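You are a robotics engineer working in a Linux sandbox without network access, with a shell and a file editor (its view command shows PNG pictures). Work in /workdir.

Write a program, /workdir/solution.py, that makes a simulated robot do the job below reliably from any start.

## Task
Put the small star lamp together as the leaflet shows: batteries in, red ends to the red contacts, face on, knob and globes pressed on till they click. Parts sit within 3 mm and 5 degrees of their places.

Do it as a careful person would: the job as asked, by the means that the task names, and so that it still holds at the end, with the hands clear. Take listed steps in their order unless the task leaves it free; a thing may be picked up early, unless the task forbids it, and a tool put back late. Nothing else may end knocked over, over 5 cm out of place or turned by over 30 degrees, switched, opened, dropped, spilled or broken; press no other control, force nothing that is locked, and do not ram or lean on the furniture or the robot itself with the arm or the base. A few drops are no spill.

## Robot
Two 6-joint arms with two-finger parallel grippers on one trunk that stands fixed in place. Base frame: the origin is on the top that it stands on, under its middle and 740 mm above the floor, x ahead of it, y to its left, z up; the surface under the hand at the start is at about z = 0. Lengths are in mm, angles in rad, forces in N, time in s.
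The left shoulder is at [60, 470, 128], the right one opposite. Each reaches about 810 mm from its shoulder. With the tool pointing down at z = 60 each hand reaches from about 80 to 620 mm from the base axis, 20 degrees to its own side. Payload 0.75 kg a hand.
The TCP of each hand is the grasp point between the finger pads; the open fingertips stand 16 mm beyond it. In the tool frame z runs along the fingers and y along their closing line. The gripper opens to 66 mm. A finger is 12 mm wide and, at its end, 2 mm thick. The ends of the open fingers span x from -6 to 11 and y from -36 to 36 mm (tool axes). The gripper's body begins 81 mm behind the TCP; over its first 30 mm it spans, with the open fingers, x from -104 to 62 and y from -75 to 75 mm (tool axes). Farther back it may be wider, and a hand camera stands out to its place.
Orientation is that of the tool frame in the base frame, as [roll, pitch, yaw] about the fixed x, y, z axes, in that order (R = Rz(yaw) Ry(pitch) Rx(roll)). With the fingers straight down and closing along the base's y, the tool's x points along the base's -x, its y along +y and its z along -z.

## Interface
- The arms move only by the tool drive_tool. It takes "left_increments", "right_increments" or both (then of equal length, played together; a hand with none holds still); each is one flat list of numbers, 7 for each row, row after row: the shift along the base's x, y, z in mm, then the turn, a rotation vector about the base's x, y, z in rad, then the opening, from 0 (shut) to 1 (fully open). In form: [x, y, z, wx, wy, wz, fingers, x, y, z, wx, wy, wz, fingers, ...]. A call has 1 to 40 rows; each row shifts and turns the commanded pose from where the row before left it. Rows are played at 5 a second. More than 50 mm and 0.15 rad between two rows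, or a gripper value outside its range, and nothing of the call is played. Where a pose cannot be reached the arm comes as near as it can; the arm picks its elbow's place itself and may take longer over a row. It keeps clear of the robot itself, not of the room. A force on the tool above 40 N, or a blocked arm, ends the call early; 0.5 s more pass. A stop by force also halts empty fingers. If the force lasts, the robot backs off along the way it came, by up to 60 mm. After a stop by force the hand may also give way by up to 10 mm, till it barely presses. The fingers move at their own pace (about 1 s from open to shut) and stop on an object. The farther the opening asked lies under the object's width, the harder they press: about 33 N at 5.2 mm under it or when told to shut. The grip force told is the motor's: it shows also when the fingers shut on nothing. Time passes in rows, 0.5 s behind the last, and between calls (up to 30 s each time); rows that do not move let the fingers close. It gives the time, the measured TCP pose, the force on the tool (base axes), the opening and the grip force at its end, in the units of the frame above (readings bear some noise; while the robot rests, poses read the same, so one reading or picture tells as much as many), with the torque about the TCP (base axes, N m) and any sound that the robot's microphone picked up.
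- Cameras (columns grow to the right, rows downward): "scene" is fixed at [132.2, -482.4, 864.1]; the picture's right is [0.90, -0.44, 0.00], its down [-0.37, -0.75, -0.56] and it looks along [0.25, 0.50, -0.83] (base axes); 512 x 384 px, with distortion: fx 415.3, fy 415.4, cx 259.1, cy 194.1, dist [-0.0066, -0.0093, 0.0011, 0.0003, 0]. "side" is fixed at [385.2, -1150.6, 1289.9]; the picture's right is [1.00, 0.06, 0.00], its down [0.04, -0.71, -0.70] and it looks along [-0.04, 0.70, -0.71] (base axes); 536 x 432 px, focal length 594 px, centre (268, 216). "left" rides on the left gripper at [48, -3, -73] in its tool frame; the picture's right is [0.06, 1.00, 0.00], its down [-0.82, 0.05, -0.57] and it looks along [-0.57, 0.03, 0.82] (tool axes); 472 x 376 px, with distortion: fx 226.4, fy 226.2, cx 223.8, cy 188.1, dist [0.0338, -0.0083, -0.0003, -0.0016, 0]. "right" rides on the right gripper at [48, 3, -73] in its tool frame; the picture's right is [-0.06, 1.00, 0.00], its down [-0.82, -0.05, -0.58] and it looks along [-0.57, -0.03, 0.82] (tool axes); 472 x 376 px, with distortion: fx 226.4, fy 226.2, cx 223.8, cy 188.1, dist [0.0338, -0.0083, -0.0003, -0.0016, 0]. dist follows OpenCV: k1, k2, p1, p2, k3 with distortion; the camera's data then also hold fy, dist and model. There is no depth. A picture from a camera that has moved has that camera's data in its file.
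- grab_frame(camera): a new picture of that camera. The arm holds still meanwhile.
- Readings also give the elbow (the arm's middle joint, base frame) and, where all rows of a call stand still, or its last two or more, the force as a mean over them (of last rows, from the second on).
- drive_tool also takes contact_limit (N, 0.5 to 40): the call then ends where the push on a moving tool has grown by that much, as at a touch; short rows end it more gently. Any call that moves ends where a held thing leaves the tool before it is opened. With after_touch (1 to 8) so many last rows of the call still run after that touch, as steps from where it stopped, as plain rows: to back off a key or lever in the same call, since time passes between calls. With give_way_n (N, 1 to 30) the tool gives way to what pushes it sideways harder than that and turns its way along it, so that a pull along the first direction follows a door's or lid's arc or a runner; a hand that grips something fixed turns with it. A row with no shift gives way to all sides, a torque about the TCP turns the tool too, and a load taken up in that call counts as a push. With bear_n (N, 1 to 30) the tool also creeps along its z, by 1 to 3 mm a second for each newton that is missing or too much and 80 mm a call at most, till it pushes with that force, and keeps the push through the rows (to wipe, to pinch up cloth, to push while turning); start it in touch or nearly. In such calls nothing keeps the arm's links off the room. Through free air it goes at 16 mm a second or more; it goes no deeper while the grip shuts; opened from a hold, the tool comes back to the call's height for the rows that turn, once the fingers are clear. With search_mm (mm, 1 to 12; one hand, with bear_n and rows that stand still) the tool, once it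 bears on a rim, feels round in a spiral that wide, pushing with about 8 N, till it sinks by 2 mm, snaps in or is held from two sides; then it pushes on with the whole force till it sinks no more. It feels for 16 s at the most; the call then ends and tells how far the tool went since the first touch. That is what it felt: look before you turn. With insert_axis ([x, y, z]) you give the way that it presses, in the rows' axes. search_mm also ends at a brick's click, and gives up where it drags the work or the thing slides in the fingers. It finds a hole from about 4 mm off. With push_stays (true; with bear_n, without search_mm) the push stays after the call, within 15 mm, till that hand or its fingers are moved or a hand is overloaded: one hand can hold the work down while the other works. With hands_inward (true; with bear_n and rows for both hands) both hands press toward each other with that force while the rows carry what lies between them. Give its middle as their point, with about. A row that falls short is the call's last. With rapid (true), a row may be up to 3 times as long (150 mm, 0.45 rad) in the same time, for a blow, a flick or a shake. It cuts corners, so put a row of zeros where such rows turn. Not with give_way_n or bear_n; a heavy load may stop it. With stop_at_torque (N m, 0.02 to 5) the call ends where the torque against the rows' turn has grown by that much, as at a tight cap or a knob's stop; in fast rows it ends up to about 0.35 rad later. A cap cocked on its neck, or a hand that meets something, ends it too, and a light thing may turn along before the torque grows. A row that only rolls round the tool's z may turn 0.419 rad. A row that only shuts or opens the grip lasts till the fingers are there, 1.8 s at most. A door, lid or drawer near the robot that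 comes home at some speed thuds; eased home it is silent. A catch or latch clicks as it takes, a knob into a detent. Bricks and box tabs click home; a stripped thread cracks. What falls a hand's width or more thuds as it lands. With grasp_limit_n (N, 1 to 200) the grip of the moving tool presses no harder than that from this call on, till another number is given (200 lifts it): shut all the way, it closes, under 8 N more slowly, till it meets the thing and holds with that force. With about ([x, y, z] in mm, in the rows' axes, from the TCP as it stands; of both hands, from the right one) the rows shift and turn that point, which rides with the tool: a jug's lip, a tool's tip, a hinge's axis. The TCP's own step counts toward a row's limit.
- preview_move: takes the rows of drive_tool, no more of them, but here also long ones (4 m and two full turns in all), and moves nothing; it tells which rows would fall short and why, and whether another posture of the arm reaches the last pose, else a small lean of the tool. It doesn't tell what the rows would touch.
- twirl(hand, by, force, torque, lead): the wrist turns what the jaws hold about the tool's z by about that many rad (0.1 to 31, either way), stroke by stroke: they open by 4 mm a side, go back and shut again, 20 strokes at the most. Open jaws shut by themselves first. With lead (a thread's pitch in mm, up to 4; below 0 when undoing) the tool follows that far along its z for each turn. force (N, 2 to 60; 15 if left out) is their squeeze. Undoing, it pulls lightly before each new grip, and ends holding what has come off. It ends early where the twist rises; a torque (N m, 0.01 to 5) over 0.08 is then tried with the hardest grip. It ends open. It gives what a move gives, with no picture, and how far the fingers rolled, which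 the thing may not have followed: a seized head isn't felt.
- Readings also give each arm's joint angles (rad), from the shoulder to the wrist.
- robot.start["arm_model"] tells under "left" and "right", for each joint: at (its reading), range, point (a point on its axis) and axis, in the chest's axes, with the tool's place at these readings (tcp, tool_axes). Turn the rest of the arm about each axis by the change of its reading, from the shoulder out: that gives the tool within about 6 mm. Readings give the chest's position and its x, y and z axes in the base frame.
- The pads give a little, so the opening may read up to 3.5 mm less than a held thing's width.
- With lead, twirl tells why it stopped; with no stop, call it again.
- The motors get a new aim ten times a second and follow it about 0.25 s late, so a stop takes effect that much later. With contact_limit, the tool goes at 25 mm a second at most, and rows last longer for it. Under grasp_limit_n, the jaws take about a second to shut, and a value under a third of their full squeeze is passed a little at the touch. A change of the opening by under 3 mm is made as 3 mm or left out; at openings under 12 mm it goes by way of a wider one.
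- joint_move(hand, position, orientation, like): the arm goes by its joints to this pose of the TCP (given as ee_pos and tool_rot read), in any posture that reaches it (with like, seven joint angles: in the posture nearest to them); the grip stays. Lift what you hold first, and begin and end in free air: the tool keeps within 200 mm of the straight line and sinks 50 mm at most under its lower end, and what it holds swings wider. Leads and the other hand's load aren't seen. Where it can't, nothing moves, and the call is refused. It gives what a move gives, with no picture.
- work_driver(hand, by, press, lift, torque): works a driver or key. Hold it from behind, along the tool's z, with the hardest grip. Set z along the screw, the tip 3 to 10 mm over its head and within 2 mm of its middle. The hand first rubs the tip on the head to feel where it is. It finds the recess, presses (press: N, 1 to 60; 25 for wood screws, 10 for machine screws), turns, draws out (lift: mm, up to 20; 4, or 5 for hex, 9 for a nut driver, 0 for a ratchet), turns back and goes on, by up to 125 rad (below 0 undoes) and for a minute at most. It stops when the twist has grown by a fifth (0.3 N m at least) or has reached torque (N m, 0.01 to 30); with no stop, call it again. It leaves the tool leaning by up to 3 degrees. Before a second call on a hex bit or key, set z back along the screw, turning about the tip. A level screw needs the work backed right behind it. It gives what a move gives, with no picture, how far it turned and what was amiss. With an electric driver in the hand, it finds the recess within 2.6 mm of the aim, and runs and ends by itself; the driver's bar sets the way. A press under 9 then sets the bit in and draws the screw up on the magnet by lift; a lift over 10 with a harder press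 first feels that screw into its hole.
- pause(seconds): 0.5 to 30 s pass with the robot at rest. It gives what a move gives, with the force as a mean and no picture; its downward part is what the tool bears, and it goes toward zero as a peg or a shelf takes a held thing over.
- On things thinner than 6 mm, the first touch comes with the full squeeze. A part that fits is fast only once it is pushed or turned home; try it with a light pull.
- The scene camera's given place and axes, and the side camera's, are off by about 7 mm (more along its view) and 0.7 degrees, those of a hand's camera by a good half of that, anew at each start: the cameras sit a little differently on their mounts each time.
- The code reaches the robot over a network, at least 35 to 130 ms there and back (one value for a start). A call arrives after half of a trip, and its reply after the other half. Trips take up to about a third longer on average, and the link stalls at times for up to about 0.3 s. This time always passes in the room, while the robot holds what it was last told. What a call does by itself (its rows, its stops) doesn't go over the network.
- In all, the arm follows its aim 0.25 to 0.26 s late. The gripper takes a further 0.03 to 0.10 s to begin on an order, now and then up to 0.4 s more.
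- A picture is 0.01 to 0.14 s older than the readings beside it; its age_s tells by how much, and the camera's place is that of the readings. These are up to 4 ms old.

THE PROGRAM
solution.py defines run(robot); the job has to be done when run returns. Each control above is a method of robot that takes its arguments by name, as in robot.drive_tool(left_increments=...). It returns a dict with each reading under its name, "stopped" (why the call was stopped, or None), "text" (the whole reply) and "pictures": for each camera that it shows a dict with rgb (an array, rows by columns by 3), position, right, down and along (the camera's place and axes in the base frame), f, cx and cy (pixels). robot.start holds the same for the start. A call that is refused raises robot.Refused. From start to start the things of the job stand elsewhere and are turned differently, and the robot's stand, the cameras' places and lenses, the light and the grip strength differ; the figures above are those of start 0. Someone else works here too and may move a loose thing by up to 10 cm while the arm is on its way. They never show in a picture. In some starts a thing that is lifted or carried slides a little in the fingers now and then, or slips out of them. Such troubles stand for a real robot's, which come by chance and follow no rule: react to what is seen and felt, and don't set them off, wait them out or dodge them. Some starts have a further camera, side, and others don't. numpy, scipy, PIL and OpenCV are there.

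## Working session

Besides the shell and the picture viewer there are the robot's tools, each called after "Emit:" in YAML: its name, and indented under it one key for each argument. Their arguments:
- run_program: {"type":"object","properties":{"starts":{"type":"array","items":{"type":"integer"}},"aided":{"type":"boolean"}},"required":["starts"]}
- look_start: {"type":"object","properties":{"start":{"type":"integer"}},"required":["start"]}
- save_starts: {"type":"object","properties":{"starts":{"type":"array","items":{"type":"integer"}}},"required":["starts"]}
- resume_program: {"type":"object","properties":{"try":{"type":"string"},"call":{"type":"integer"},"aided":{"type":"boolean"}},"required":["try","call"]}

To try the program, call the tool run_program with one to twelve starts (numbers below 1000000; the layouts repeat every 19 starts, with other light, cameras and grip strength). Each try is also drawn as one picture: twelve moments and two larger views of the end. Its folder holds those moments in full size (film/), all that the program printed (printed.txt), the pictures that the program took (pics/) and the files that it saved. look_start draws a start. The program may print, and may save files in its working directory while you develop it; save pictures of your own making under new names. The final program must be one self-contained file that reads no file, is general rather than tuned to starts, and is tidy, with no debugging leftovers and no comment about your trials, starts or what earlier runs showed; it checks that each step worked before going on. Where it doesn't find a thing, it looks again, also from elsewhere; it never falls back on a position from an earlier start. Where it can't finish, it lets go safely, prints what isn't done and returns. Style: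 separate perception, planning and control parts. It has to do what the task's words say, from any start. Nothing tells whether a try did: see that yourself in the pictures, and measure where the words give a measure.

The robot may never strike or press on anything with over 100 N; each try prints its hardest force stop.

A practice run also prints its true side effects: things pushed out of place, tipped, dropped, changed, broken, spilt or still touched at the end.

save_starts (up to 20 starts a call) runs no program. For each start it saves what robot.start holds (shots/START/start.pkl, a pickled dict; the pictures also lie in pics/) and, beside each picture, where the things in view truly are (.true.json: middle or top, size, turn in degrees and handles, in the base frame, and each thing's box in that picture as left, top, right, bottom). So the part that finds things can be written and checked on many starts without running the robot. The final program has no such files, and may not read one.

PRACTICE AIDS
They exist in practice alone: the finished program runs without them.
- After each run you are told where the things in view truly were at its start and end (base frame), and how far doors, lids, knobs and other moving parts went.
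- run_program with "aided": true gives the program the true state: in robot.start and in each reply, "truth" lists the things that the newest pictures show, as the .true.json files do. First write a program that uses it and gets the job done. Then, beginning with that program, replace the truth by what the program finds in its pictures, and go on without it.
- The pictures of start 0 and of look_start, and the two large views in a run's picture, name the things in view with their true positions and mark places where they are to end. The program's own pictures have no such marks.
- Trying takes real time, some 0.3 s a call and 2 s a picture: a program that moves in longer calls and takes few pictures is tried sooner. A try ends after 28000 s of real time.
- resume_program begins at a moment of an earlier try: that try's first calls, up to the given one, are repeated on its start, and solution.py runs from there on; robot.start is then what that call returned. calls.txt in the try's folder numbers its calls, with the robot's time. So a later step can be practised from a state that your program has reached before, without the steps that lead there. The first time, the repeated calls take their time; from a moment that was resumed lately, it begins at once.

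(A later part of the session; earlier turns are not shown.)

View /workdir/v/a.png

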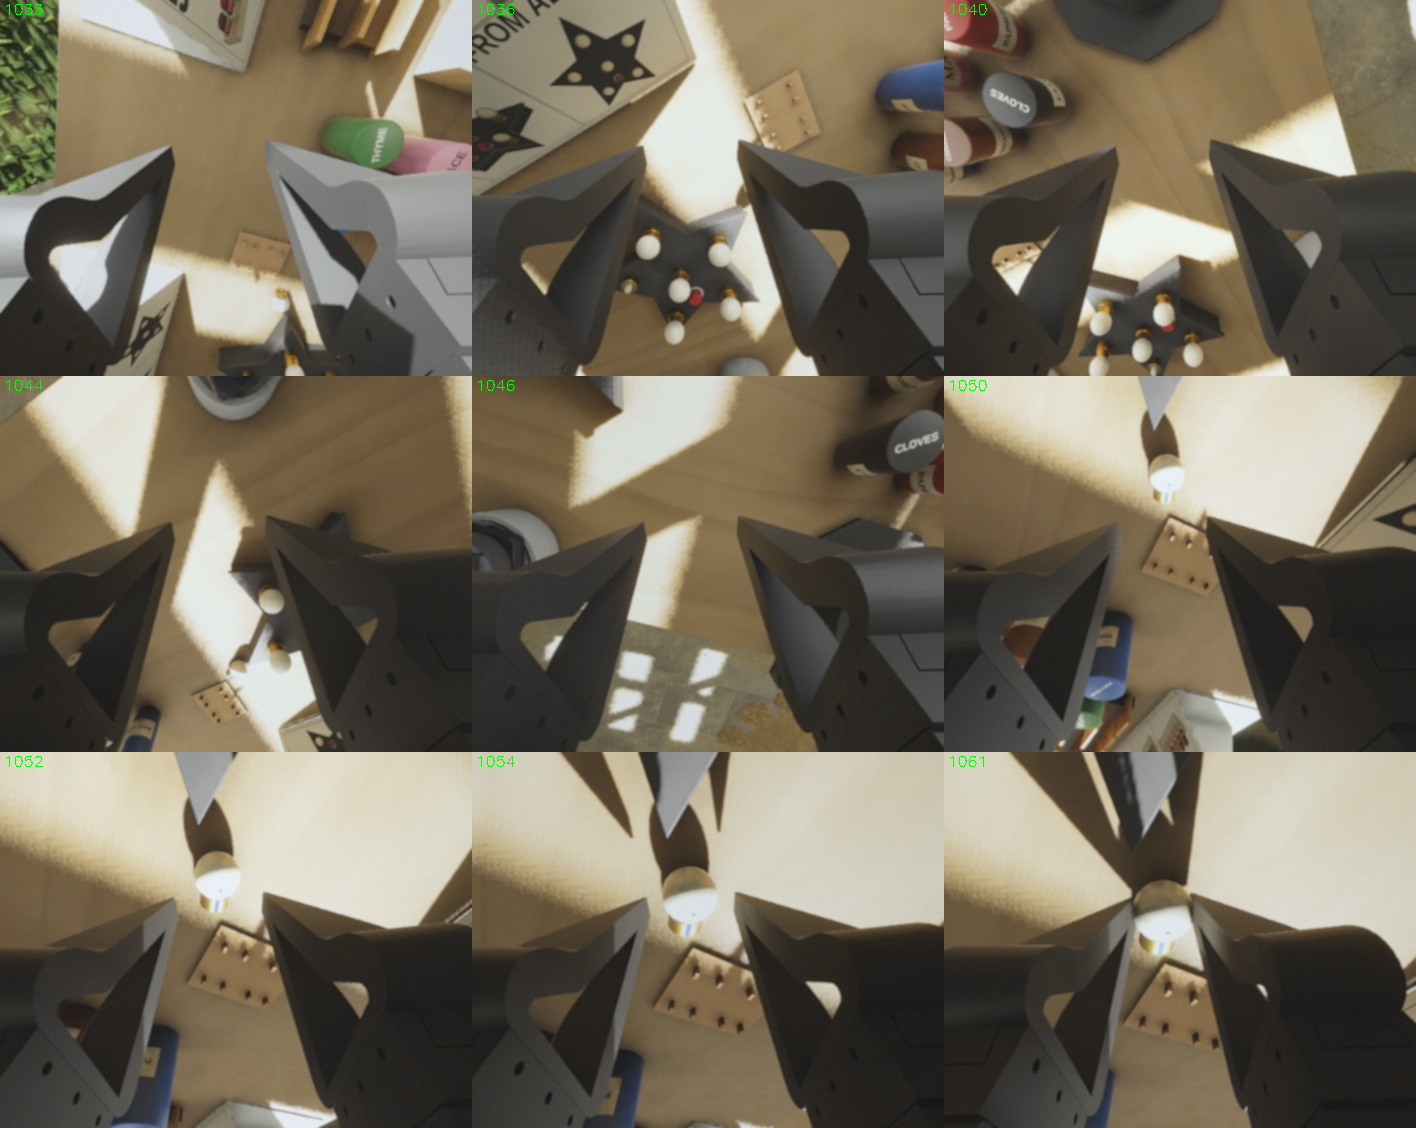

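```bash
cd /workdir && for d in runs/038_start* runs/039_start*; do cmp -s $d/solution.py solution.py && echo "$d same file; $(tail -1 $d/printed.txt); setbacks: $(($(wc -l < $d/printed.txt)-1))"; done; echo; grep -nE "^(import|from) " solution.py; echo "--- file access / leftovers:"; grep -nE "open\(|imread|imwrite|pickle|np\.load|np\.save|truth|TODO|debug|os\.|sys\." solution.py; python3 -m py_compile solution.py && echo compiles
```

```text
runs/038_start214 same file; the lamp is together; setbacks: 0
runs/038_start215 same file; the lamp is together; setbacks: 0
runs/038_start216 same file; the lamp is together; setbacks: 1
runs/038_start217 same file; the lamp is together; setbacks: 1
runs/038_start218 same file; the lamp is together; setbacks: 1
runs/038_start224 same file; the lamp is together; setbacks: 0
runs/038_start264 same file; the lamp is together; setbacks: 0
runs/039_start219 same file; the lamp is together; setbacks: 1
runs/039_start220 same file; the lamp is together; setbacks: 0
runs/039_start221 same file; the lamp is together; setbacks: 0
runs/039_start222 same file; the lamp is together; setbacks: 0
runs/039_start227 same file; the lamp is together; setbacks: 0
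runs/039_start228 same file; the lamp is together; setbacks: 5
runs/039_start229 same file; the lamp is together; setbacks: 1

5:import copy
6:import itertools
7:from dataclasses import dataclass, replace
9:import cv2
10:import numpy as np
11:from scipy import ndimage
12:from scipy.optimize import least_squares
13:from scipy.spatial.transform import Rotation
--- file access / leftovers:
compiles
```

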